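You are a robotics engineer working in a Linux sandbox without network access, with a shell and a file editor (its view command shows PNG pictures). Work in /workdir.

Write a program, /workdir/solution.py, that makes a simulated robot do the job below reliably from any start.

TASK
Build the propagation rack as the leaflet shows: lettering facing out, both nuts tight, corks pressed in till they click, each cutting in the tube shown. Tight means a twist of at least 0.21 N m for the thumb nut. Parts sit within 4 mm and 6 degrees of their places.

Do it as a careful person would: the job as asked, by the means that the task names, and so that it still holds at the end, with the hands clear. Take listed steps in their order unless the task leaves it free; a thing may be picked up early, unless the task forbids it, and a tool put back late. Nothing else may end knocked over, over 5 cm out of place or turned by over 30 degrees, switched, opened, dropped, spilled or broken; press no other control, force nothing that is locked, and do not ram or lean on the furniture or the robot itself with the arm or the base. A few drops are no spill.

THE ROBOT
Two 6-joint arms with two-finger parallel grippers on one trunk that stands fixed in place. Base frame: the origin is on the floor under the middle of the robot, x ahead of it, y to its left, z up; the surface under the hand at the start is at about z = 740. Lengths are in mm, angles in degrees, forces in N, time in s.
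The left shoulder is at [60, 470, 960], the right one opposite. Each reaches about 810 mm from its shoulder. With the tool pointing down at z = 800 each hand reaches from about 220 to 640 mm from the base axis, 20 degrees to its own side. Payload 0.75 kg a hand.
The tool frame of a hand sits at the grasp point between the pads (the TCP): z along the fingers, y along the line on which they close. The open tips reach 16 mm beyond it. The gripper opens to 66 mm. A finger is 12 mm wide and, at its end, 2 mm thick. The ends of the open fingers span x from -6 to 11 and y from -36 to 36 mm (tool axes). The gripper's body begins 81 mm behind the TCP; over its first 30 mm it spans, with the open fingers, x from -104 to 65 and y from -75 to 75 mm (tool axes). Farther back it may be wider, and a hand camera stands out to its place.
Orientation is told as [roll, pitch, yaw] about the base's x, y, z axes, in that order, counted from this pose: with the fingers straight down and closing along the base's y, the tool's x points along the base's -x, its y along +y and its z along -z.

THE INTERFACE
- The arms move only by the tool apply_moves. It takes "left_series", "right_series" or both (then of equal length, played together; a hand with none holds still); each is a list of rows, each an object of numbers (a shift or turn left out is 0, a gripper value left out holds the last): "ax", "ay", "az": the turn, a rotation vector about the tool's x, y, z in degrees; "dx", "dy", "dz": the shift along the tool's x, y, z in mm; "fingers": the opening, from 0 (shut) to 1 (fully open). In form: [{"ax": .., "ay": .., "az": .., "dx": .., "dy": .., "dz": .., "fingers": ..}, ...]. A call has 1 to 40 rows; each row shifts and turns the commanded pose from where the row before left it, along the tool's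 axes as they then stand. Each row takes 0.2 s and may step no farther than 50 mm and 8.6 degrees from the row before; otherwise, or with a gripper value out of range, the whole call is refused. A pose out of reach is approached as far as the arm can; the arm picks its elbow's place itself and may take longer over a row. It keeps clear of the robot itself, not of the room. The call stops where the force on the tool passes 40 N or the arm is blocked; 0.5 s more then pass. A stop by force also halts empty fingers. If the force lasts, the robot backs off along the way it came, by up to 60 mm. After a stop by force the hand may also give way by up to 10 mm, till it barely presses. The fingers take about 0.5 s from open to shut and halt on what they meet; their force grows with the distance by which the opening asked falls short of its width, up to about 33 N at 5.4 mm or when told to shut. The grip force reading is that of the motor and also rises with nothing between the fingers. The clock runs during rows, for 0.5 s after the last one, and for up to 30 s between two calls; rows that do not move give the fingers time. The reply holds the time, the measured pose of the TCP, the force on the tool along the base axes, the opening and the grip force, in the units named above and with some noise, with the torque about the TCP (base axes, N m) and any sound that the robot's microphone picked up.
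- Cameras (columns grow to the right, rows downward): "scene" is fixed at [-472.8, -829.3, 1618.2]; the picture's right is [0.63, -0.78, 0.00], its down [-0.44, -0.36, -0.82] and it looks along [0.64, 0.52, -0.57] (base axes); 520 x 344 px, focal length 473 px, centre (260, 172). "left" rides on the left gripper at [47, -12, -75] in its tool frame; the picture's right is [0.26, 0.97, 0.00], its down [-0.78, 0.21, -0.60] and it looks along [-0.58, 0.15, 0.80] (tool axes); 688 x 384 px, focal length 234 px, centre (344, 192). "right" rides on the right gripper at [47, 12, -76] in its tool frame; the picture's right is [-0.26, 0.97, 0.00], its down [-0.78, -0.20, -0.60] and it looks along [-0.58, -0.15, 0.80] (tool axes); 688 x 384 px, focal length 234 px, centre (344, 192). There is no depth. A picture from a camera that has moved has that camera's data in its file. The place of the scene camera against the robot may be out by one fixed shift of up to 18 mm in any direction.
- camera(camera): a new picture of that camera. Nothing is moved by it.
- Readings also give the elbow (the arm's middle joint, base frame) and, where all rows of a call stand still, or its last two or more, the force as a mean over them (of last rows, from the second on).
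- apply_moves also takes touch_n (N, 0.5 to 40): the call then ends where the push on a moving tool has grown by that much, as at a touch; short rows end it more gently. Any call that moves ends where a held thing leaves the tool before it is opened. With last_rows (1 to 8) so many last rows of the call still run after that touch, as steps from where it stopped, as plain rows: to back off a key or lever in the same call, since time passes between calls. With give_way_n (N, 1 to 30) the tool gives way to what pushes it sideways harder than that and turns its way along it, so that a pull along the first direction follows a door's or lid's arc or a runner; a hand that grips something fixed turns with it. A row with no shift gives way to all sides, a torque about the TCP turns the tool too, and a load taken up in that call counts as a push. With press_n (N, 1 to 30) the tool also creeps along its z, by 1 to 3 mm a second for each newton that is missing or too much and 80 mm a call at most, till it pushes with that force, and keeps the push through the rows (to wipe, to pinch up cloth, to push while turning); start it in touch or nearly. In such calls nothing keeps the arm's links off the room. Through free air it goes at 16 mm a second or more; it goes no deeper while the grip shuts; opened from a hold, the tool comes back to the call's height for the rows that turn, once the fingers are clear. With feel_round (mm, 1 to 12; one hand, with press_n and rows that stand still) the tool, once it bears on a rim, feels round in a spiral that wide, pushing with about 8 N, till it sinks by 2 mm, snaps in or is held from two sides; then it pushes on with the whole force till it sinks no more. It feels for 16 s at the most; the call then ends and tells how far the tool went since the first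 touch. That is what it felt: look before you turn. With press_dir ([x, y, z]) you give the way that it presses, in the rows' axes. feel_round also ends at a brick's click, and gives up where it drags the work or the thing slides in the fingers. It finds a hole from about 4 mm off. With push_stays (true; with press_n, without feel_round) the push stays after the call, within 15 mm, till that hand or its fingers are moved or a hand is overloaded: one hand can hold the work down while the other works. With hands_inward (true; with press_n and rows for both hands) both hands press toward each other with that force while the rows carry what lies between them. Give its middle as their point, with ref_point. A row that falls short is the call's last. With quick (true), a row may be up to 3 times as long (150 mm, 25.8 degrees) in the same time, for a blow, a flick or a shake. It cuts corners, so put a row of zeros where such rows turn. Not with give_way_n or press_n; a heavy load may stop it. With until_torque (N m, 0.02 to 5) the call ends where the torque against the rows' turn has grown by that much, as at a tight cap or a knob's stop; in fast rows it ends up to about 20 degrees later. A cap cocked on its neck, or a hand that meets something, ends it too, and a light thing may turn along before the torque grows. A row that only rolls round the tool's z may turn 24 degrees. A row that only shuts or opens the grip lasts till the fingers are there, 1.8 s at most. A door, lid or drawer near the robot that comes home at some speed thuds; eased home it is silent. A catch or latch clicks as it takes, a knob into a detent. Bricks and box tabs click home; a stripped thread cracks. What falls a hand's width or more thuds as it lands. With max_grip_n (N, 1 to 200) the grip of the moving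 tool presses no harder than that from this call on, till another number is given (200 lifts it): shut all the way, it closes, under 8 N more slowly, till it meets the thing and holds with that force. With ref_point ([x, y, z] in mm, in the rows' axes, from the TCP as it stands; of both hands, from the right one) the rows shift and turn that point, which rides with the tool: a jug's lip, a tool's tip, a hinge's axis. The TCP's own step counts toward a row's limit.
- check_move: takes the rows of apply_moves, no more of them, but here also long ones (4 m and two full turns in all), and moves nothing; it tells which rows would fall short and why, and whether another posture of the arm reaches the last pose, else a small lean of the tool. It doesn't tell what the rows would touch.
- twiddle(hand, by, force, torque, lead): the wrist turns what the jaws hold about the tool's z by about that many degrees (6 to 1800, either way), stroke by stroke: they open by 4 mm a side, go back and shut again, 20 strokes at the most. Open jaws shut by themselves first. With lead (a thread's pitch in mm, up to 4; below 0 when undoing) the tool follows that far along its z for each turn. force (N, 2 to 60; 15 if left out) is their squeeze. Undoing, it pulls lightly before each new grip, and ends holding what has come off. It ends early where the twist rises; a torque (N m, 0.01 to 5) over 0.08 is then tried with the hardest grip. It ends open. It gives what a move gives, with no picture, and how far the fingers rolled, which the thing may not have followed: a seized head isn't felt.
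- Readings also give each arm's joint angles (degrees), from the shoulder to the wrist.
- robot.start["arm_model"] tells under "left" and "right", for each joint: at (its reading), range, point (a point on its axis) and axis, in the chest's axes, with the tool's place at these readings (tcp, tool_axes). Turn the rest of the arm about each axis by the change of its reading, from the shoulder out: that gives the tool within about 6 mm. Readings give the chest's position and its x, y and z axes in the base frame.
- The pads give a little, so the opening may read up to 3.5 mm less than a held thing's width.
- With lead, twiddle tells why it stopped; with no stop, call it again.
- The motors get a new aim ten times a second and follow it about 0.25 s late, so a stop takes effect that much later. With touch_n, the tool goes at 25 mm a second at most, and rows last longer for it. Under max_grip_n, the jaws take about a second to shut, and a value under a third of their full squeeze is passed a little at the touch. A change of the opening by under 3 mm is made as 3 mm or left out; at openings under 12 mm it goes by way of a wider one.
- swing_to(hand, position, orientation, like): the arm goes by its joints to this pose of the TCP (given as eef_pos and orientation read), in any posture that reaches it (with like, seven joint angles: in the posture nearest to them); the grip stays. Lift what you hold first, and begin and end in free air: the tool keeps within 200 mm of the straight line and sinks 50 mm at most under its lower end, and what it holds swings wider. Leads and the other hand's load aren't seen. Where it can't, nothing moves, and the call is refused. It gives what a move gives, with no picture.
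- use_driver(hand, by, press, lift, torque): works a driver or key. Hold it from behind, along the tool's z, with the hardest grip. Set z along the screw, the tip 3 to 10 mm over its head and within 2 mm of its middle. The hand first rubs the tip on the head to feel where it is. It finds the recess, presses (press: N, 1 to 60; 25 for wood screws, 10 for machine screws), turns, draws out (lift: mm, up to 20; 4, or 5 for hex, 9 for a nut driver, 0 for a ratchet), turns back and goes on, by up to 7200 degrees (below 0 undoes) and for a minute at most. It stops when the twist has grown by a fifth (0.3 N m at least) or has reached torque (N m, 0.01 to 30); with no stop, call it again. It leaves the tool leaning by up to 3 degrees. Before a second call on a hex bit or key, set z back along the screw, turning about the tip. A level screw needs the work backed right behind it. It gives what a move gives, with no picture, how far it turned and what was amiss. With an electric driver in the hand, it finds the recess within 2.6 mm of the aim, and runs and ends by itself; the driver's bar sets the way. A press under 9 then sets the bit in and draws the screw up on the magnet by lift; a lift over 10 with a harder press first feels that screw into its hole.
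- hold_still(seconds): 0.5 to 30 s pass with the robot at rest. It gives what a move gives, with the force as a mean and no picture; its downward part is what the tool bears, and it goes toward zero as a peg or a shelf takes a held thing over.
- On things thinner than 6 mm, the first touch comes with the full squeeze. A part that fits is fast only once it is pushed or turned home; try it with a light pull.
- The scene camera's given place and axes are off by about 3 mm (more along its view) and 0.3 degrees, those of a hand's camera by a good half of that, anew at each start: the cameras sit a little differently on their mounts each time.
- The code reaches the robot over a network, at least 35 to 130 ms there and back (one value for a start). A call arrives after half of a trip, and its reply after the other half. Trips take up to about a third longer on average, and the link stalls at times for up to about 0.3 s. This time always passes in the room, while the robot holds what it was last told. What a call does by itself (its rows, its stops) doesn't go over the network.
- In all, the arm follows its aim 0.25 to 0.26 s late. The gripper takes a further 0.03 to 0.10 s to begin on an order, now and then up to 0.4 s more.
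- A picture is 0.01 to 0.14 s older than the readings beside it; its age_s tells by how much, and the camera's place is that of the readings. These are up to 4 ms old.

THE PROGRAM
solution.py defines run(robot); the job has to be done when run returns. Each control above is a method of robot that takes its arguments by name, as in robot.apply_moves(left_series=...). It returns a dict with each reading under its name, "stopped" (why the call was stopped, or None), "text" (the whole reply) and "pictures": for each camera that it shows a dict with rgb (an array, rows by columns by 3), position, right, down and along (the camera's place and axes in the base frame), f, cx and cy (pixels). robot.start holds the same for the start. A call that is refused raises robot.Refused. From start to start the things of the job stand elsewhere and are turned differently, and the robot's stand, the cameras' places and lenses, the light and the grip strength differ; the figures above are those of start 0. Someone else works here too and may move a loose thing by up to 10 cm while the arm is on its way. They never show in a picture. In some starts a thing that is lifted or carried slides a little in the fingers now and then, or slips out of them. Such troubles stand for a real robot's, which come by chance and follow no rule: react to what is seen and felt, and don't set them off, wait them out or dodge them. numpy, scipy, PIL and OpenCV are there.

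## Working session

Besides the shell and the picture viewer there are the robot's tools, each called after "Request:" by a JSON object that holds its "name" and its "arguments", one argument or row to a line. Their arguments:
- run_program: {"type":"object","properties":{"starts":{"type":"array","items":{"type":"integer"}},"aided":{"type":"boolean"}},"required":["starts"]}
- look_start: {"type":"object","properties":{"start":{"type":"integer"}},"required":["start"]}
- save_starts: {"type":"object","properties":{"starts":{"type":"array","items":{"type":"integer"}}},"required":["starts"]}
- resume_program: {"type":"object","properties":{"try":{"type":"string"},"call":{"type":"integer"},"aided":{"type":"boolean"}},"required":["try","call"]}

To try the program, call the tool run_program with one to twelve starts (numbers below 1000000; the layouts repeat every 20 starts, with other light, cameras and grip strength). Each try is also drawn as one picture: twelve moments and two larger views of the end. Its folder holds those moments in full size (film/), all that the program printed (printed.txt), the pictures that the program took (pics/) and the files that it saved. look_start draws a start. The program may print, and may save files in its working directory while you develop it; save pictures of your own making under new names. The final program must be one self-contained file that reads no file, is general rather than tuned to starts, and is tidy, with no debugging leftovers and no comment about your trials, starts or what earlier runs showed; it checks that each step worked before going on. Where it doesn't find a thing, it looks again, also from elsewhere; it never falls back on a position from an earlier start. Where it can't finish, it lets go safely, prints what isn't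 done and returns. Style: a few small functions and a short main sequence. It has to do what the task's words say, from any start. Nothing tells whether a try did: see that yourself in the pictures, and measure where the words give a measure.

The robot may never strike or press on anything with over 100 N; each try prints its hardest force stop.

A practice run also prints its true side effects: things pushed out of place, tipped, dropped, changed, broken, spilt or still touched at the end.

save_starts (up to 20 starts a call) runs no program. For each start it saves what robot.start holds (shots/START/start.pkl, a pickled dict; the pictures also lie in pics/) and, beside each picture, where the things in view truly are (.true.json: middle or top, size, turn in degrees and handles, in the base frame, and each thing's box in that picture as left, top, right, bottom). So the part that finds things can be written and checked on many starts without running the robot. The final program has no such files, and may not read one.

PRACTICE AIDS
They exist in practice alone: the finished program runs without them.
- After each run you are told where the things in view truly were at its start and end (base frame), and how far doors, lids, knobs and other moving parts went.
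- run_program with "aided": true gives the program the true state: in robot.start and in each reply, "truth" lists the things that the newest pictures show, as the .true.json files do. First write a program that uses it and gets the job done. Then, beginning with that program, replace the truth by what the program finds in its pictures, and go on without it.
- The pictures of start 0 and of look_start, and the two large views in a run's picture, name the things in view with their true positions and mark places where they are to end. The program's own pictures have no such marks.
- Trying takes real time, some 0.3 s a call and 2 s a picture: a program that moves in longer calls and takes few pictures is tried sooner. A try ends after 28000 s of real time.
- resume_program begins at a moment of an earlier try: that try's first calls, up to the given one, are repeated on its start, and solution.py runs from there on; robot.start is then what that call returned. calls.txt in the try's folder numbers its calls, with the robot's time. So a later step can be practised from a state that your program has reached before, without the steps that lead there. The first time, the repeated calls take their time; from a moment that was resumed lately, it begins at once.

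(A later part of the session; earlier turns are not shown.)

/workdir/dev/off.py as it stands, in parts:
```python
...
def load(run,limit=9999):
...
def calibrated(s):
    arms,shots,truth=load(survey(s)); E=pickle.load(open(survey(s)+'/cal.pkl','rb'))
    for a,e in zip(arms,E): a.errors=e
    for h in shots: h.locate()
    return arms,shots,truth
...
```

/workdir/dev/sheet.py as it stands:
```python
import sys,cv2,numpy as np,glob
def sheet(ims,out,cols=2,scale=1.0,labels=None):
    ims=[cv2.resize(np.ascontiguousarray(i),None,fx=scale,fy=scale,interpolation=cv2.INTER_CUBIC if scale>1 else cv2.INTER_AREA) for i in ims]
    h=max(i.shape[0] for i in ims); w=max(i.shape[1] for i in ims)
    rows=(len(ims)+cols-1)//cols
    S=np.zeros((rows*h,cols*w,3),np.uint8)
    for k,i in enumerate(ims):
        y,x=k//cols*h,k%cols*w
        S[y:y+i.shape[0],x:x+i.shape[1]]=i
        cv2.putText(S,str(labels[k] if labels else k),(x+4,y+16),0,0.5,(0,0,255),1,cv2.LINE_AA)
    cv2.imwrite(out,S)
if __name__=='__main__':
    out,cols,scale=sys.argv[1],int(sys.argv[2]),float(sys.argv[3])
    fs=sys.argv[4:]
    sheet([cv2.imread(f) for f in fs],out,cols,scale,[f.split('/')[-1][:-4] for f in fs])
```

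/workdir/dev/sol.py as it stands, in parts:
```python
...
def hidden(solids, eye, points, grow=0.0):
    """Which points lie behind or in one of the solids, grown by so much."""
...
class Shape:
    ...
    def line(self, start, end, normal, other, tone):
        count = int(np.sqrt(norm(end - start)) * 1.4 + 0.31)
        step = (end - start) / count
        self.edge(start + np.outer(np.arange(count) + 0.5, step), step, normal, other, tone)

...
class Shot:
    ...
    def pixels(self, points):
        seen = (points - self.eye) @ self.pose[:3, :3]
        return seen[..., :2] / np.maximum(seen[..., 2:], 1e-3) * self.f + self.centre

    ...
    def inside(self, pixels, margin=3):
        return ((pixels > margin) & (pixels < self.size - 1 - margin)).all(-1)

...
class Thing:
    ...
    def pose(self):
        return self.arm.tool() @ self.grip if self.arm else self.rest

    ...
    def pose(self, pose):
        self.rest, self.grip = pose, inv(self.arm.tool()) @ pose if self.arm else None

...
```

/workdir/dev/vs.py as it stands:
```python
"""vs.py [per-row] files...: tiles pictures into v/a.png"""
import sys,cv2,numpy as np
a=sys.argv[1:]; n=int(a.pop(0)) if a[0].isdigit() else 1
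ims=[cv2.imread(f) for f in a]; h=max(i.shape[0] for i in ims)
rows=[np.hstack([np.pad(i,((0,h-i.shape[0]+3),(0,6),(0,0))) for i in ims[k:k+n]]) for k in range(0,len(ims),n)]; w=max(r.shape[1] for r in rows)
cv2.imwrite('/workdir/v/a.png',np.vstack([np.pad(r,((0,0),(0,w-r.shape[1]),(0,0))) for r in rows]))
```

```bash
cd /workdir; cat src/40_fit.py src/56_all.py
```

```text
# ---------------------------------------------------------------- fitting a model to pictures

class Thing:
    """A thing of the job.  While an arm holds it, `grip` is its pose in that arm's tool frame."""

    def __init__(self, name, shape, pose=None):
        self.name, self.shape, self.rest = name, shape, pose
        self.arm = self.grip = self.width = self.margin = self.colours = self.last = None

    @property
    def pose(self):
        return self.arm.tool() @ self.grip if self.arm else self.rest

    @pose.setter
    def pose(self, pose):
        self.rest, self.grip = pose, inv(self.arm.tool()) @ pose if self.arm else None

    def pose_in(self, shot):
        return self.arm.tool(shot.hands[self.arm][0]) @ self.grip if self.arm else self.rest

    def points(self):
        return put(self.pose, self.shape.skin[::3])


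def edge_clues(shape, pose, pivot, shot, blockers, reach):
    """For each edge point in view: how far it moves across the edge, in pixels, for a step about
    the pivot, and the offsets and strengths of the three best edges that the picture has there."""
    points, steps, out, tones = shape.outline(put(inv(pose), shot.eye))
    points, steps, out = put(pose, points), steps @ pose[:3, :3].T, out @ pose[:3, :3].T
    seen = shot.inside(shot.pixels(points))
    if seen.any():
        seen[seen] = ~hidden(shot.blockers, shot.eye, points[seen], 1.0)
    if seen.any():
        own = [] if shape is TUBE else placed(shape.solids, pose)
        seen[seen] = ~hidden(blockers + own, shot.eye, points[seen], -0.4)
    if not seen.any():
        return None
    points, steps, out, tones = points[seen], steps[seen], out[seen], tones[seen]
    pixels = shot.pixels(points)
    along = (shot.pixels(points + steps / 10) - pixels) * 10
    weight, along = np.minimum(norm(along, axis=1) / 4, 1.5), unit(along)
    across = along[:, ::-1] * [1, -1]
    across *= np.where(((shot.pixels(points + out / 10) - pixels) * across).sum(1) < 0, -1, 1)[:, None]
    line = (pixels[:, None] + np.arange(-reach - 3, reach + 4)[:, None] * across[:, None]).astype(np.float32)
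    colours = sum(cv2.remap(shot.rgb, line + np.float32(side * along[:, None]), None, cv2.INTER_LINEAR,
                            borderMode=cv2.BORDER_REPLICATE).astype(np.float32) for side in (-1.2, 0, 1.2)) / 3
    change = colours[:, 3:-1] - colours[:, 1:-3]
    grey = change.mean(2)
    contrast = np.sqrt(grey ** 2 + 2 * ((change - grey[..., None]) ** 2).sum(2))
    before, here, after = contrast[:, :-2], contrast[:, 1:-1], contrast[:, 2:]
    offsets = np.arange(-reach, reach + 1) + (after - before) / np.maximum(4 * here - 2 * before - 2 * after, 1e-3)
    power = here / (colours[:, 3:-3].mean(2) + 30)
    strength = np.where((here > before) & (here >= after), power ** 2 / (power ** 2 + 0.07 ** 2), 0)
    for tone in set(tones):
        level = shot.level(tone, colours[tones == tone])
        inner, outer, rim = level[:, 1:-5], level[:, 5:-1], out[tones == tone].any(1)[:, None]
        stands_out = 1 - 0.45 * outer * (tone not in (GREY, PINE, GLASS))
        least = {BRASS: 0.45, CORK: 0.3}.get(tone, 0.2)     # brass may glare white
        strength[tones == tone] *= least + (1 - least) * np.where(rim, inner * stands_out, np.maximum(inner, outer))
    best = np.argsort(-strength, 1)[:, :3]
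    depth = (points - shot.eye) @ shot.pose[:3, 2]
    gain = np.c_[across * shot.f, -((pixels - shot.centre) * across).sum(1)] / depth[:, None]
    gain = gain @ shot.pose[:3, :3].T @ pivot[:3, :3]
    slopes = np.c_[gain, np.radians(np.cross(put(inv(pivot), points), gain))]
    return slopes, np.take_along_axis(offsets, best, 1), np.take_along_axis(strength, best, 1), weight, pixels, across


def best_step(slopes, offsets, strength, weight, spread):
    """Tries many steps of about this spread and narrows down on the one that meets most edges."""
    random = np.random.default_rng(0)
    few = random.permutation(len(weight))[:250]
    slopes, offsets, strength, weight = (a[few].astype(np.float32) for a in (slopes, offsets, strength, weight))
    middle, scatter = np.zeros(6), np.diag(spread ** 2)
    for count in (900, 400, 300, 200):
        steps = np.vstack([middle, random.multivariate_normal(middle, scatter, count)])
        moved = steps.astype(np.float32) @ slopes.T
        blur = np.clip(moved.std(0).mean() / 3, 0.8, 2.5)
        score = (strength / (1 + ((moved[..., None] - offsets) / blur) ** 2)).max(2) @ weight / weight.sum()
        score -= 0.006 * ((steps / spread) ** 2).sum(1)
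        elite = steps[np.argsort(-score)[:count // 25]]
        middle, scatter = elite[0], np.cov(elite.T) * 0.7 + scatter * 0.03
    return middle


class Fit:
    """The pose of a shape that suits the pictures best, starting from a pose that is good to `spread`
    (three shifts and three turns about the pivot).  `match` is the share of its edges found there;
    `normal` and `pull` are its equations."""

    def __init__(self, shape, pose, shots, spread, around=(), pivot=None):
        spread, step = np.array(spread, float) + 1e-3, np.zeros(6)
        pivot = pose if pivot is None else pivot
        self.pose, self.step, self.match, self.seen = pose, step, 0.0, 0.0
        self.normal, self.pull = np.zeros((6, 6)), np.zeros(6)
        scenes = [(shot, in_sight(around, shot, shape)) for shot in shots]
        wide = spread[:3].max() + np.radians(spread[3:].max()) * norm(put(inv(pivot) @ pose, shape.skin), axis=1).max()
        for stage in range(3):
            moved = pivot @ nudge(step)
            clues = [edge_clues(shape, moved @ inv(pivot) @ pose, moved, shot, blockers,
                                4 if stage else int(np.clip(2.5 * wide * shot.f / norm(moved[:3, 3] - shot.eye), 4, 28)))
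                     for shot, blockers in scenes]
            if not any(clues):
                return
            slopes, offsets, strength, weight = (np.concatenate(c) for c in list(zip(*filter(None, clues)))[:4])
            change = np.zeros(6) if stage else best_step(slopes, offsets, strength, weight, spread)
            for blur in (1.5, 1.0, 0.8):
                misses = offsets - (slopes @ change)[:, None]
                trust = strength / (1 + (misses / blur) ** 2) ** 2
                miss, trust = np.take_along_axis(misses, trust.argmax(1)[:, None], 1)[:, 0], trust.max(1) * weight / 1.5
                normal = slopes.T * trust @ slopes
                change = change + np.linalg.solve(normal + np.diag(spread ** -2), slopes.T @ (trust * miss) - (step + change) / spread ** 2)
            step = step_between(np.eye(4), nudge(step) @ nudge(change))
        self.step, self.pose, self.seen = step, pivot @ nudge(step) @ inv(pivot) @ pose, weight.sum()
        self.match = (strength * (abs(misses) < 1.2)).max(1) @ weight / self.seen
        self.normal, self.pull = normal, normal @ step + step / spread ** 2


def fit_together(world, arm, plays, shots):
    """Fits things to several pictures at once, as this arm sees them.  A play is a list of things that
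    move together, a pivot and a spread; each picture by the other arm has some play of its own.
    Gives the evidence for each play's first thing."""
    leaders = list(plays)
    plays = leaders + [([shot], plays[-1][1], [1.2, 1.2, 1.2, .15, .15, .15]) for shot in shots if shot.arm is not arm]
    total = np.zeros(6 * len(plays))
    for breadth in (1.3, 0.4):
        normal, pull = np.eye(len(total)), -total
        for ((thing, *_), pivot, _), shot in itertools.product(leaders, shots):
            rows = np.hstack([((thing in members) - (shot in members)) * adjoint(inv(pivot) @ centre) * spread
                              for members, centre, spread in plays])
            fit = Fit(thing.shape, thing.pose_in(shot), [shot], breadth * norm(rows, axis=1), world.but(thing), pivot)
            trust = ramp(fit.match, .2, .6)
            normal, pull = normal + trust * rows.T @ fit.normal @ rows, pull + trust * rows.T @ fit.pull
        change = np.linalg.solve(normal, pull)
        total += change
        for (members, centre, spread), step in zip(plays, change.reshape(-1, 6)):
            for member in members:
                member.pose = centre @ nudge(step * spread) @ inv(centre) @ member.pose
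    matches = [evidence(world, thing, shots) for (thing, *_), _, _ in leaders]
    note("  together", "".join("\n     %s %s" % (getattr(m[0], "name", "shot"), t * sp) for (m, _, sp), t in zip(plays, total.reshape(-1, 6))), np.array(matches))
    return matches


def evidence(world, thing, shots):
    """By how much the share of the thing's edges that these pictures show in their places is enough."""
    clues = [edge_clues(thing.shape, thing.pose_in(shot), shift(), shot, in_sight(world.but(thing), shot, thing.shape), 3)
             for shot in shots]
    found = sum((strength * (abs(offsets) < 1.2)).max(1) @ weight for _, offsets, strength, weight, *_ in filter(None, clues))
    return found / (sum(clue[3].sum() for clue in filter(None, clues)) + 1) - ENOUGH[thing.shape]


def in_sight(things, shot, sought):
    """All that can hide this shape in this picture, but for the hands.  A stem does not show through a tube."""
    solids = [np.array([[0, 0, 1, -TABLE + 2.0]])]
    for thing in things:
        if thing.shape is not TUBE or sought is CUTTING:
            solids += placed(thing.shape.solids, thing.pose_in(shot))
    return solids


# ---------------------------------------------------------------- finding everything

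HOLDERS = {PARTS_TRAY: {PLATE: [shift(0, -80, 9)], UPRIGHT: [shift(x, 80, 24.5) for x in (-50, 50)],
                        STOPPER: [shift(x, -30, 19) for x in (-81, -27, 27, 81)]},
           PLANT_TRAY: {TUBE: [shift(x, -60, 9) for x in SLOTS], CUTTING: [shift(x, 18, 7.3) @ spin(0, -3) for x in SLOTS]}}
LEAVES = {"green cutting": GREEN, "pink cutting": PINK, "white cutting": WHITE, "purple cutting": PURPLE}    # from left to right


def missing(world, shape=None):
    return [thing for thing in world.things if thing.pose is None and shape in (None, thing.shape)]


def look_in_holders(world, shots):
    for tray in world.but():
        for shape, offsets in HOLDERS.get(tray.shape, {}).items():
            for pose in tray.pose @ np.array(offsets):
                if missing(world, shape) and not overlaps(world, shape, pose):
                    thing = missing(world, shape)[0]
                    fit = best_fit(world, thing, [pose], shots)
                    if fit.margin > CLEARLY / 5:
                        thing.pose, thing.margin = fit.pose, fit.margin + CLEARLY


def tell_leaves_apart(world):
    """Deals the places of the loose cuttings out among them by the colours of their leaves."""
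    cuttings = [thing for thing in world.but(*world.rack) if thing.shape is CUTTING and not thing.arm]
    suits = [[other.colours[cutting.name] for other in cuttings] for cutting in cuttings]
    note("leaves", np.array(suits))
    dealt = [(cuttings[i].pose, cuttings[i].colours, cuttings[i].margin) for i in linear_sum_assignment(suits, True)[1]]
    for cutting, found in zip(cuttings, dealt):
        cutting.pose, cutting.colours, cutting.margin = found


def read_plate(plate, shots):
    """Turns the plate's pose so that the lettering is in the upper half of its -y face, by the best view of a face."""
    band = corners(np.linspace(-30, 30, 40), [-2.5], (27, 29, 31))
    views = [(unit(put(pose, band[0]) - shot.eye) @ pose[:3, 1] / norm(put(pose, band[0]) - shot.eye), shot, pose)
             for pose in plate.pose @ spin(2, np.array([0, 180])) for shot in shots
             if shot.inside(shot.pixels(put(pose, band)), 30).all() and not hidden(shot.blockers, shot.eye, put(pose, band)).any()]
    size, shot, pose = max(views, key=lambda view: view[0], default=(0, None, None))
    if size < 0.0007:
        return
    upper, middle, lower = [shot.colours(put(pose, band - [0, 0, down])).mean() / shot.white for down in (0, 10.5, 16)]
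    note("lettering", size, np.array([upper, middle, lower]))
    if upper > 0.33:
        plate.pose = pose
    elif min(middle, lower) > 0.3:
        plate.pose = pose @ shift(z=42) @ spin(1, 180)
    else:
        plate.pose = pose @ spin(2, 180)


def find_missing(world, shots, area=TABLE_AREA, top=70):
    """Looks in these pictures for all things whose places are not known; gives those that it found."""
    sought = missing(world)
    for shape in (RAIL, BASE, PARTS_TRAY, PLANT_TRAY, None, UPRIGHT, NUT, STOPPER, CUTTING, PLATE, TUBE):
        if shape is None:
            look_in_holders(world, shots)
        elif missing(world, shape):
            search(world, missing(world, shape), shots, area, top)
    return identify(world, [thing for thing in sought if thing.pose is not None], shots)


def identify(world, found, shots):
    """Reads the lettering and the leaves' colours of the things just found; the base takes the rack along."""
    for thing in found:
        if thing.shape is BASE:
            for part in world.rack[1:]:
                part.pose = thing.pose @ inv(thing.last) @ part.pose
            thing.last = thing.pose
        if thing.shape is PLATE:
            read_plate(thing, shots)
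        if thing.shape is CUTTING:
            thing.colours = {name: votes(shots, tone, put(thing.pose, LEAF)[None]).mean() for name, tone in LEAVES.items()}
    if any(thing.shape is CUTTING and thing not in world.rack for thing in found) and not missing(world, CUTTING):
        tell_leaves_apart(world)
    return found


def look_at(world, place, count, distance):
    """Pictures of a place from above and from several sides, by the arms that hold nothing."""
    shots = []
    for arm in sorted(world.arms, key=lambda arm: norm(arm.shoulder[:2, 3] - place[:2])):
        if not arm.held and len(shots) < count:
            if not arm.other.held:
                park(world, arm.other)
            arm.open_to(OPENING)
            for _ in range(count - len(shots)):
                shots += view(world, arm, place + ring(30, 0), [shot.eye for shot in shots], None, distance, 50)
    return shots


def look_closer(world, thing):
    """Finds a thing anew from near where it was last seen; its place is unknown if it does not show clearly."""
    place, thing.last = thing.points().mean(0), thing.pose
    shots = look_at(world, place, 4, 215)
    thing.pose = None
    fit = best_fit(world, thing, variants(world, thing, thing.last, shots) if thing.shape is CUTTING else [thing.last], shots)
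    if fit.margin < CLEARLY * 0.8 and shots:
        reach = 130 + np.ptp(thing.shape.skin, axis=0).max() / 2
        for found in find_missing(world, shots, place[:2] + [[-reach], [reach]], 130):
            if found.margin < CLEARLY / 3:
                found.pose = None
    if thing.pose is None and fit.margin > 0 and not overlaps(world, thing.shape, fit.pose):
        thing.pose, thing.margin = fit.pose, fit.margin
        identify(world, [thing], shots)
    snap("closer_" + thing.name, shots, world.but(), place, 110)


def find_all(world, found):
    """Makes sure of the things just found from afar, and looks all over the table for those still missing."""
    for rounds_left in (2, 1, 0):
        doubtful = [thing.pose for thing in found if thing.margin < CLEARLY * 0.6 or thing.shape is CUTTING and tilt(thing.pose) > 20]
        for pose in doubtful:
            look_closer(world, next(thing for thing in world.things if thing.pose is pose))
        if not missing(world):
            return
        if rounds_left:
            found = find_missing(world, [shot for y, x in itertools.product(range(450, -601, -210), (280, 520))
                                         for shot in look_at(world, np.array([x, y, TABLE]), 2, 290)], top=110)
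    raise Hopeless("the %s is nowhere to be seen" % missing(world)[0].name)
```

```bash
cd /workdir; cat dev/o.sh dev/t_rec.py dev/off.py; dev/o.sh runs/036_start214 170 | tail -60; ls runs/036_start214/snap
```

```text
#!/bin/bash
# o.sh run : condensed log
grep -v "^     \|^    stop\|together\|~~~" /workdir/runs/$1/out.txt | awk '/^    turn/{t=t" "$3; n++; next} n{if(!/^stroke/) print "   turns",substr(t,length(t)-40); n=0; t=""} /^stroke/{s++; sl=$0; next} s{print "  ",s,"strokes, last",sl; s=0} /^   push/{l=$0; next} l{print l; l=""} {print}' | cut -c1-${2:-250}
import sys,pickle,numpy as np
sys.path.insert(0,'/workdir/dev'); from sol import *
np.set_printoptions(precision=2,suppress=True,linewidth=200)
L=pickle.load(open('/workdir/runs/%s/rec.pkl'%sys.argv[1],'rb')); a,b=int(sys.argv[2]),int(sys.argv[3]); side=sys.argv[4]
for i in range(a,b):
    n,k,r=L[i]
    if not isinstance(r,dict) or side+'_eef_pos' not in r: print(i,n); continue
    rows=k.get(side+'_series')
    print(i,n,len(rows) if rows else '-',np.array([sum(x.get(c,0) for x in rows) for c in('dx','dy','dz')]) if rows else '', 't',r['time'],np.array(r[side+'_eef_pos']),np.array(r[side+'_joint angles']),np.array(r[side+'_contact_force']),r['stopped'])
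"""Offline helpers: load recorded runs as Shots."""
import sys,glob,pickle,time,os
sys.path.insert(0,'/workdir/dev')
from sol import *
import sol
from sheet import sheet
np.set_printoptions(precision=2,suppress=True,linewidth=190)
cv2.setNumThreads(1)
class Fake:
    class Refused(Exception): pass
    def __init__(s,run):
        s.log=pickle.load(open(run+'/rec.pkl','rb')); s.start=s.log[0][2]
        s.files=sorted([f for f in glob.glob(run+'/pics/*.png') if not os.path.basename(f).startswith('000_')],key=lambda f:int(os.path.basename(f).split('_')[0]))
    def camera(s,camera): return s.now
    def hold_still(s,seconds): return s.last
def load(run,limit=9999):
    R=Fake(run); arms=[Arm(R,s) for s in('left','right')]; arms[0].other,arms[1].other=arms[1],arms[0]
    shots=[];truth={}
    for name,k,r in R.log:
        if isinstance(r,str): continue
        for t in r.get('truth',[]): truth[t['name'],tuple(t['centre'])]=t
        if name=='camera':
            if len(shots)>=limit: break
            r['pictures'][k['camera']]['rgb']=cv2.imread(R.files[len(shots)])[:,:,::-1].copy(); R.now=r
            shots.append(Shot(arms[k['camera']=='right']))
        elif 'left_eef_pos' in r:
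            R.last=r
            for a in arms: a.read(r)
    for a in arms: balance_white(a,shots[:24])
    return arms,shots,list(truth.values())
def survey(s): return glob.glob(f'/workdir/runs/00[89]_start{s}')[0]
def calibrated(s):
    arms,shots,truth=load(survey(s)); E=pickle.load(open(survey(s)+'/cal.pkl','rb'))
    for a,e in zip(arms,E): a.errors=e
    for h in shots: h.locate()
    return arms,shots,truth
def true_things(truth):
    """standing things from the truth"""
    out=[]
    def P(t,dz): return shift(*t['centre'])@spin(2,t['yaw'])@shift(z=dz)
    for t in truth:
        n=t['name']; T=None
        if t['tilt']>4: continue
        if n=='rack base': T=Thing('base',BASE,P(t,13.5)); T.pose[2,3]=767
        if n=='rack rail': T=Thing('rail',RAIL,P(t,-6))
        if n=='name plate':
            T=Thing('plate',PLATE,P(t,-21)); out.append(Thing('ltray',PARTS_TRAY,P(t,-30)@shift(y=80)))
        if n=='rack upright': T=Thing('upright',UPRIGHT,P(t,-33))
        if n=='thumb nut': T=Thing('nut',NUT,P(t,-8))
        if n=='bored cork': T=Thing('cork',STOPPER,P(t,-1))
        if n=='rooting tube': T=Thing('tube',TUBE,P(t,-55))
        if 'cutting' in n: T=Thing(n,CUTTING,P(t,-96)@shift(y=-40.7)@spin(0,-3))
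        if T: out.append(T)
    tubes=[t for t in out if t.name=='tube']
    if len(tubes)==4:
        p=tubes[0].pose.copy(); p[:3,3]=np.mean([t.pose[:3,3] for t in tubes],0); out.append(Thing('rtray',PLANT_TRAY,p@shift(0,60,-9)))
    return out
def overlay(shot,things,s=3,box=None,gamma=.7,hide=True):
    im=cv2.resize((255*(shot.rgb[:,:,::-1]/max(np.percentile(shot.rgb,99),1)).clip(0,1)**gamma).astype('u1'),None,fx=s,fy=s,interpolation=cv2.INTER_CUBIC)
    for t in things:
        p=t.pose_in(shot); c=edge_clues(t.shape,p,p,shot,in_sight([o for o in things if o is not t and hide],shot,t.shape),3)
        if c:
            for u,a in zip(c[4],c[5]):
                u=(u+.5)*s-.5; a=a[::-1]*[1,-1]*2
                cv2.line(im,tuple(((u-a)*16).astype(int)),tuple(((u+a)*16).astype(int)),(255,0,255),1,cv2.LINE_AA,4)
    if box is not None:
        (x,y),r=box; im=cv2.getRectSubPix(im,(int(2*r*s),int(2*r*s)),(float(x*s),float(y*s)))
    return im
def crop(shot,things,at,mm,px=300):
    r=min(mm*shot.f/norm(at-shot.eye)*1.2,340); return cv2.resize(overlay(shot,things,px/2/r,(shot.pixels(at),r)),(px,px))[::-1,::-1]
def gauged(s):
    arms,shots,truth=calibrated(s); f=survey(s)+'/gauge.pkl'
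    if not os.path.exists(f):
        things=true_things(truth); A=[];B=[]
        for t in things:
            if t.name in('base','rail','ltray','rtray'):
                r=Fit(t.shape,t.pose,shots[::2],[4,4,3,.3,.3,.7],[o for o in things if o is not t])
                P=ring(30,0,4); A.append(put(r.pose,P)); B.append(put(t.pose,P))
        A,B=np.vstack(A),np.vstack(B); R=Rotation.align_vectors(B-B.mean(0),A-A.mean(0))[0].as_matrix(); G=np.eye(4); G[:3,:3]=R; G[:3,3]=B.mean(0)-R@A.mean(0)
        pickle.dump(G,open(f,'wb')); c=shift(400,0,750); print(s,'gauge',step_between(c,G@c),'res',norm(put(G,A)-B,axis=1).max().round(1))
    G=pickle.load(open(f,'rb'))
    for a in arms: a.errors[0]=step_between(a.shoulder,G@a.shoulder@nudge(a.errors[0]))
    for h in shots: h.locate()
    return arms,shots,truth
def replay(run,state):
    """world and shots of a run, with the calibration and things of a saved state"""
    arms,shots,truth=load(run); S=pickle.load(open(f'{run}/state_{state}.pkl','rb'))
    for a,v in zip(arms,S['arms']): a.errors,a.cast=v[:2]
    for h in shots: h.locate()
    return arms,shots,[Thing(n,getattr(sol,sh),rest) for n,sh,rest,*_ in S['things']]
def state_world(run,state,call):
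    """World as saved in a state, with the arms' readings of this call"""
    R=Fake(run); S=pickle.load(open(f'{run}/state_{state}.pkl','rb')); W=World(R); W.things=T=[]
    r=[r for n,k,r in R.log[:call+1] if isinstance(r,dict) and 'left_eef_pos' in r][-1]
    for a,v in zip(W.arms,S['arms']): a.errors,a.cast,a.mount,a.aim,a.sure_of_aim,a.shoulder=v; a.read(r)
    for n,sh,rest,side,grip,width,margin,colours in S['things']:
        t=W.add(n,getattr(sol,sh),rest); t.grip,t.width,t.margin,t.colours=grip,width,margin,colours
    W.rack=[T[i] for i in S['rack']]
    return W,[Seat(T[p],T[b],[T[h] for h in hs],o,e) for p,b,hs,o,e in S['seats']]
001_closer_green_cutting.png
002_take_name_plate.png
003_up_name_plate.png
004_seated_name_plate.png
005_take_upright.png
006_take_upright.png
007_closer_upright.pnggrep: /workdir/runs/runs/036_start214/out.txt: No such file or directory
```

```bash
cd /workdir; tail -50 runs/036_start214/out.txt | cut -c1-200; ls runs/036_start214/; sed -n 128,215p runs/036_start214/calls.txt
```

```text
     upright [-0.06 -0.36  0.25  0.41 -0.35  0.73] [0.44]
    settled 27.97 [-0.87 -0.22 -0.01  0.06 -0.1   0.27]
    stop 16 [-1.72  2.82 -3.92] 0.05
    stop 8 [-0.95 -0.39  0.29] -0.05
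    stop 3 [ 0.21 -0.9   0.08] 0.05
    stop -2 [ 0.49 -1.3   2.88] 0.05
  down [ 0.09  1.88  0.88  0.53  0.13 -0.05]
  plan upright 2.03 inf
  together 
     upright [-0.14  0.95  0.28 -0.75 -0.47  0.06] [0.34]
take upright right lean 30.22 width 16.0
    settled 46.96 [-0.42  1.12 -0.   -0.    0.12 -0.04]
    stop 32 [-0.   -0.98 -0.  ] 0.04
    stop 20 [ 0.53 -0.25  0.11] 0.03
    stop 10 [-0.55 -0.44 -0.48] 0.03
    stop 4 [ 0.61 -0.12 -0.28] 0.02
    stop 0 [ 0.39 -0.55  0.19] 0.02
  shut [-0.69 -0.98 -0.05  0.29 -0.34  0.28] 15.0
TROUBLE upright the upright is not where it was
fit upright [276.91 -26.95 785.99] 0.49 0.04 388.84 [0.04]
fit upright [552.26 303.6  793.73] 0.59 0.0 0.0 [0.]
fit upright [365.02 148.5  778.18] 98.38 0.23 139.2 [0.23 0.24 0.22 0.18 0.2  0.21 0.17 0.16 0.19 0.12 0.14 0.19]
fit upright [329.29 -99.68 765.5 ] 86.65 0.26 335.38 [0.16 0.19 0.16 0.21 0.22 0.22 0.15 0.21 0.15 0.21 0.26 0.19]
fit upright [354.18  53.2  779.41] 91.87 0.21 232.55 [0.21 0.2  0.18 0.2  0.2  0.21 0.19 0.21 0.23 0.19 0.21 0.22]
fit upright [ 364.09 -115.37  824.31] 88.82 0.11 128.18 [0.07 0.07 0.07 0.05 0.09 0.04 0.08 0.11 0.09 0.08 0.05 0.1 ]
fit upright [553.43 304.47 793.21] 2.53 0.08 420.76 [0.08]
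fit upright [364.66 138.91 767.  ] 92.32 0.23 311.41 [0.18 0.17 0.14 0.19 0.18 0.22 0.17 0.17 0.15 0.17 0.2  0.21]
fit upright [356.66 -29.01 765.8 ] 88.13 0.19 473.16 [0.17 0.16 0.15 0.17 0.16 0.18 0.17 0.15 0.15 0.19 0.12 0.19]
fit upright [667.92 200.52 786.95] 90.21 0.36 280.23 [0.34 0.36 0.37 0.36 0.35 0.36 0.37 0.39 0.35 0.36 0.34 0.37]
fit upright [715.59 181.54 772.14] 87.36 0.72 5.51 [0.   0.   0.   0.   0.   0.62 0.   0.   0.   0.   0.   0.  ]
fit upright [553.07 304.34 794.15] 3.09 0.08 389.68 [0.07]
fit upright [663.78 199.83 795.92] 78.49 0.31 312.93 [0.29 0.32 0.31 0.3  0.3  0.31 0.22 0.27 0.25 0.31 0.25 0.2 ]
fit upright [347.18 -63.79 768.56] 92.43 0.19 490.53 [0.18 0.18 0.16 0.18 0.17 0.16 0.16 0.17 0.19 0.16 0.18 0.15]
fit upright [720.46 200.01 761.49] 90.0 0.19 0.22 [0.07 0.   0.12 0.01 0.01 0.   0.15 0.   0.13 0.   0.19 0.  ]
fit upright [789.06 235.59 747.92] 90.02 0.06 11.94 [0.05 0.05 0.06 0.01 0.02 0.01 0.05 0.06 0.06 0.02 0.02 0.02]
Traceback (most recent call last):
  File "solution.py", line 1980, in run
    build(world, seat)
    ~~~~~^^^^^^^^^^^^^
  File "solution.py", line 1948, in build
    recover(world, seat, trouble)
    ~~~~~~~^^^^^^^^^^^^^^^^^^^^^^
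  File "solution.py", line 1937, in recover
    find_all(world, [])
    ~~~~~~~~^^^^^^^^^^^
  File "solution.py", line 1330, in find_all
    raise Hopeless("the %s is nowhere to be seen" % missing(world)[0].name)
<run_path>.Hopeless: the upright is nowhere to be seen

cpu 42.5 calls 363
calls.txt
film
film.png
out.txt
pics
printed.txt
rec.pkl
snap
solution.py
state_1.pkl
state_2.pkl
128 212.0 s apply_moves
129 214.6 s apply_moves
130 215.7 s hold_still
131 215.9 s camera
132 217.0 s hold_still
133 217.1 s camera
134 222.2 s apply_moves
135 224.4 s apply_moves
136 230.4 s apply_moves
137 231.5 s hold_still
138 231.5 s camera
139 232.7 s apply_moves
140 239.7 s apply_moves
141 240.8 s hold_still
142 240.8 s camera
143 241.8 s swing_to
144 243.7 s apply_moves
145 245.5 s apply_moves
146 247.0 s apply_moves
147 248.4 s apply_moves
148 249.7 s apply_moves
149 251.1 s apply_moves
150 254.1 s apply_moves
151 260.4 s apply_moves
152 261.5 s hold_still
153 261.5 s camera
154 262.4 s swing_to
155 264.1 s apply_moves
156 265.7 s apply_moves
157 267.0 s apply_moves
158 268.4 s apply_moves
159 269.9 s apply_moves
160 272.5 s apply_moves
161 278.8 s apply_moves
162 279.8 s apply_moves
163 284.8 s apply_moves
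164 285.9 s hold_still
165 285.9 s camera
166 287.1 s apply_moves
167 294.5 s apply_moves
168 295.6 s hold_still
169 295.6 s camera
170 296.7 s swing_to
171 298.4 s apply_moves
172 300.2 s apply_moves
173 301.8 s apply_moves
174 303.3 s apply_moves
175 304.6 s apply_moves
176 306.0 s apply_moves
177 308.8 s apply_moves
178 310.1 s apply_moves
179 312.1 s apply_moves
180 313.2 s hold_still
181 313.2 s camera
182 316.4 s apply_moves
183 317.5 s hold_still
184 317.5 s camera
185 324.3 s apply_moves
186 325.5 s hold_still
187 325.6 s camera
188 330.0 s apply_moves
189 331.1 s hold_still
190 331.1 s camera
191 341.4 s apply_moves
192 342.6 s apply_moves
193 344.6 s apply_moves
194 345.6 s hold_still
195 345.7 s camera
196 349.3 s apply_moves
197 350.3 s hold_still
198 350.4 s camera
199 351.4 s apply_moves
200 354.6 s apply_moves
201 355.6 s hold_still
202 355.6 s camera
203 359.9 s apply_moves
204 360.9 s hold_still
205 361.0 s camera
206 361.9 s apply_moves
207 364.6 s apply_moves
208 365.6 s hold_still
209 365.7 s camera
210 369.7 s apply_moves
211 370.7 s hold_still
212 370.8 s camera
213 371.8 s apply_moves
214 374.6 s apply_moves
215 375.8 s hold_still
```

```bash
cd /workdir; python3 dev/vs.py 1 runs/036_start214/snap/00[5-7]*
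```

```text
(no output)
```

View /workdir/v/a.png

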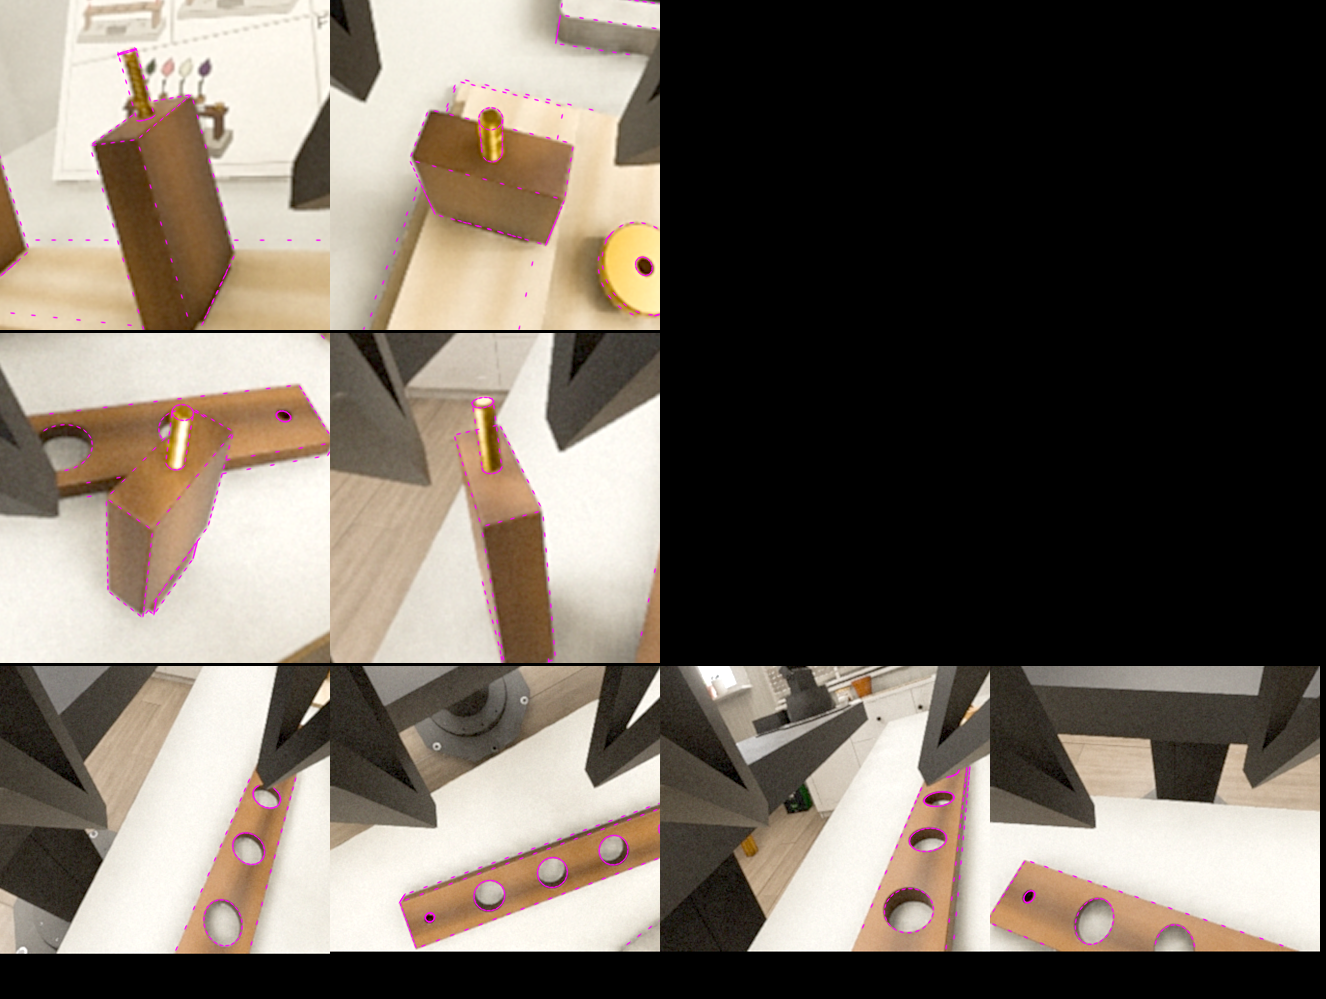

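```bash
cd /workdir; python3 - <<'E'
import pickle,numpy as np
L=pickle.load(open('runs/036_start214/rec.pkl','rb'))
for i in range(174,183):
    n,k,r=L[i]
    if isinstance(r,dict) and 'right_eef_pos' in r:
        rows=k.get('right_series')
        print(i,n,len(rows) if rows else None,r['time'],r['right_eef_pos'],r['right_orientation'],r['right_gripper_width'],r['right_gripper_force'],r['right_contact_force'],r['stopped'],r.get('heard'))
E
grep -n "FOUND" -A24 runs/036_start214/out.txt | head -40; grep -n "plan\|take\|down" runs/036_start214/out.txt
```

```text
174 apply_moves 5 303.3 [280.7, -28.6, 812.5] [-0.6, -30.1, 119.2] 30.0 0.1 [-4.2, -5.6, 3.5] None None
175 apply_moves 4 304.6 [279.5, -27.3, 809.5] [-0.6, -30.1, 119.2] 30.0 0.1 [-3.8, -7.2, 2.5] None None
176 apply_moves 3 306.0 [279.7, -25.8, 809.7] [-0.8, -30.4, 118.9] 15.0 31.0 [-2.4, -4.8, 2.4] None None
177 apply_moves 11 308.8 [278.1, -27.0, 857.2] [-0.6, -30.5, 118.6] 4.2 31.5 [0.3, 0.1, -5.9] None None
178 apply_moves 2 310.1 [278.5, -26.4, 858.8] [-0.6, -30.4, 118.8] 66.0 0.0 [1.3, 1.2, -4.8] None thud
179 apply_moves 7 312.1 [294.2, -45.8, 887.7] [-4.2, -5.4, 121.3] 66.0 0.1 [0.8, -0.2, -4.9] None None
180 hold_still None 313.2 [294.2, -45.6, 888.1] [-4.3, -5.4, 121.3] 66.0 0.1 [-0.1, 0.5, -4.6] None None
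182 apply_moves 13 316.4 [232.3, 8.8, 873.2] [5.9, 36.7, 165.8] 66.0 0.1 [-1.1, -12.7, 0.4] None None
36:FOUND 
37-   base [501.  32. 754.] 0 0.36
38-   parts tray [487. 354. 748.] 1 0.28
39-   plant tray [ 460. -315.  762.] 1 0.41
40-   name plate [386. 355. 769.] 2 0.64
41-   upright [546. 404. 792.] 0 0.60
42-   upright [546. 304. 792.] 1 0.62
43-   rail [352.  22. 746.] 0 0.41
44-   thumb nut [488. 308. 756.] 1 0.46
45-   thumb nut [489. 399. 756.] 1 0.45
46-   tube [ 410. -233.  803.] 1 0.52
47-   tube [ 411. -288.  803.] 1 0.59
48-   tube [ 412. -344.  803.] 1 0.56
49-   tube [ 415. -400.  803.] 1 0.45
50-   cork [435. 435. 759.] 1 0.59
51-   cork [435. 381. 759.] 1 0.60
52-   cork [435. 327. 759.] 1 0.64
53-   cork [451. 235. 754.] 68 0.35
54-   green cutting [ 731. -386.  745.] 90 0.49
55-   pink cutting [ 497. -230.  842.] 4 0.70
56-   white cutting [ 501. -398.  842.] 4 0.68
57-   purple cutting [ 499. -286.  843.] 4 0.70
58-STEP name plate state 1 call 90 t 147
59-  plan name plate 2.3 inf
60-  together 
4:fit plant tray [ 462.31 -314.9   760.23] 0.03 0.64 2440.09 [0.64 0.13 0.31 0.13]
39:   plant tray [ 460. -315.  762.] 1 0.41
59:  plan name plate 2.3 inf
62:take name plate left lean 14.99 width 5.0
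95:  plan upright inf 3.02
98:take upright left lean 0.27 width 44.0
113:  down [ 0.09  1.88  0.88  0.53  0.13 -0.05]
114:  plan upright 2.03 inf
117:take upright right lean 30.22 width 16.0
```

View /workdir/runs/036_start214/film.png

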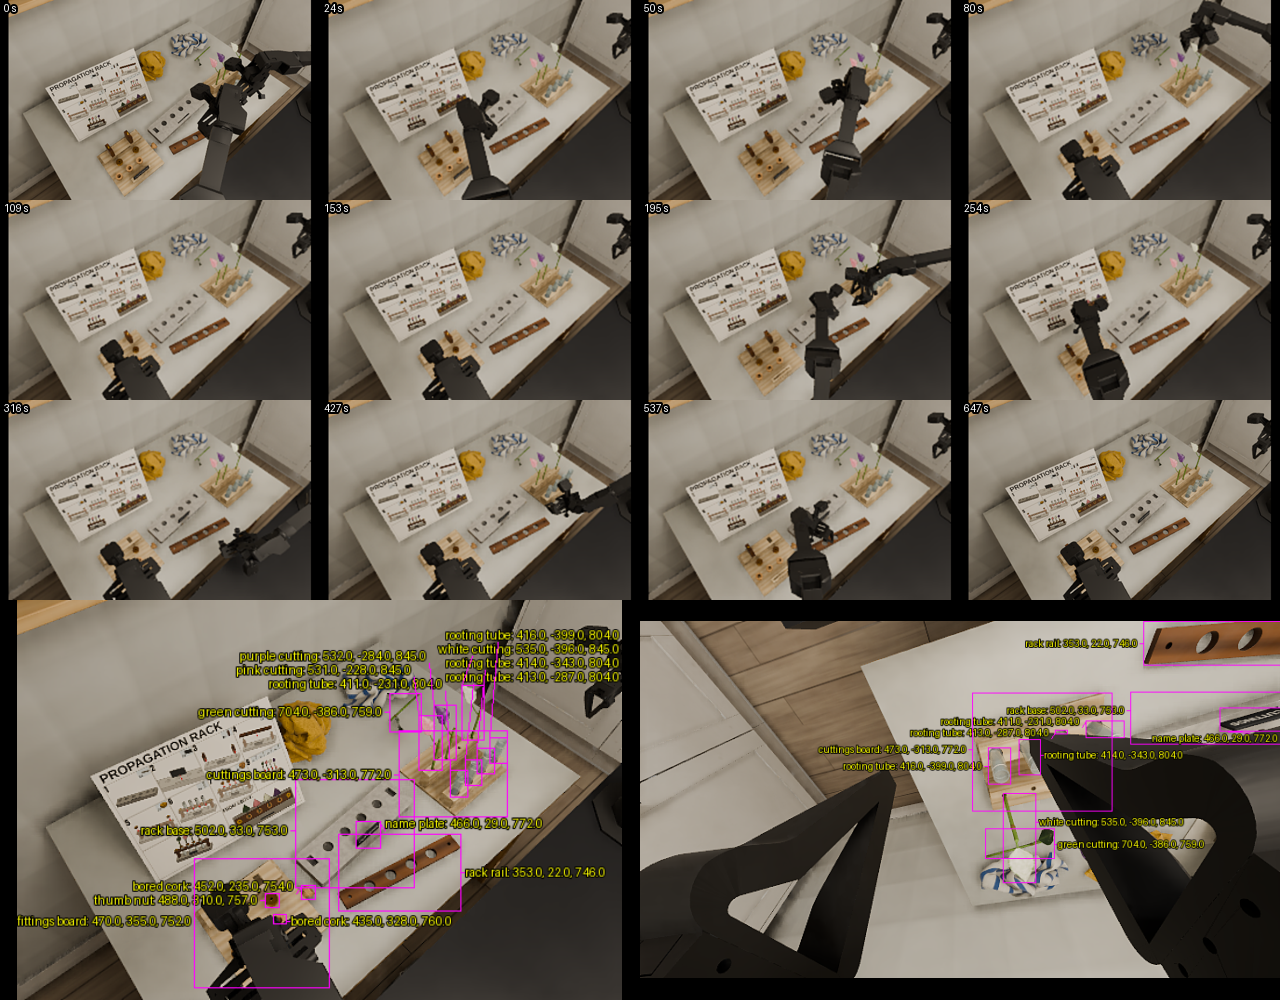

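```bash
cd /workdir; cat > dev/t_table.py <<'E'
from off import *
ims=[]
xs,ys=np.meshgrid(np.arange(1000,100,-5.),np.arange(800,-800,-5.),indexing='ij')
P=np.stack([xs,ys,0*xs+740],-1).reshape(-1,3)
for s in range(20):
    arms,shots,truth=calibrated(s)
    st=[]
    for h in shots:
        px=h.pixels(P); ok=h.inside(px)&(((P-h.eye)@h.pose[:3,2])>50)
        i=np.flatnonzero(ok); ok[i]=~hidden(h.blockers,h.eye,P[i])
        c=cv2.remap(h.rgb.astype('f4'),px.reshape(xs.shape+(2,)).astype('f4'),None,cv2.INTER_LINEAR)/h.white
        c[~ok.reshape(xs.shape)]=np.nan; st.append(c)
    m=np.nan_to_num(np.nanmedian(st,0)); im=(np.clip(m*200,0,255)).astype('u1')[:,:,::-1].copy()
    for x in (200,300,400): cv2.line(im,(0,(1000-x)//5),(8,(1000-x)//5),(0,0,255))
    cv2.line(im,(0,(1000-250)//5),(320,(1000-250)//5),(0,255,0))
    cv2.putText(im,str(s),(5,15),0,.5,(0,0,255)); ims.append(im)
cv2.imwrite('/workdir/v/a.png',np.vstack([np.hstack(ims[i:i+4]) for i in range(0,20,4)]))
E
cd dev; OMP_NUM_THREADS=1 python3 t_table.py 2>&1 | grep -v Warn | tail -3
```

```text
  m=np.nan_to_num(np.nanmedian(st,0)); im=(np.clip(m*200,0,255)).astype('u1')[:,:,::-1].copy()
```

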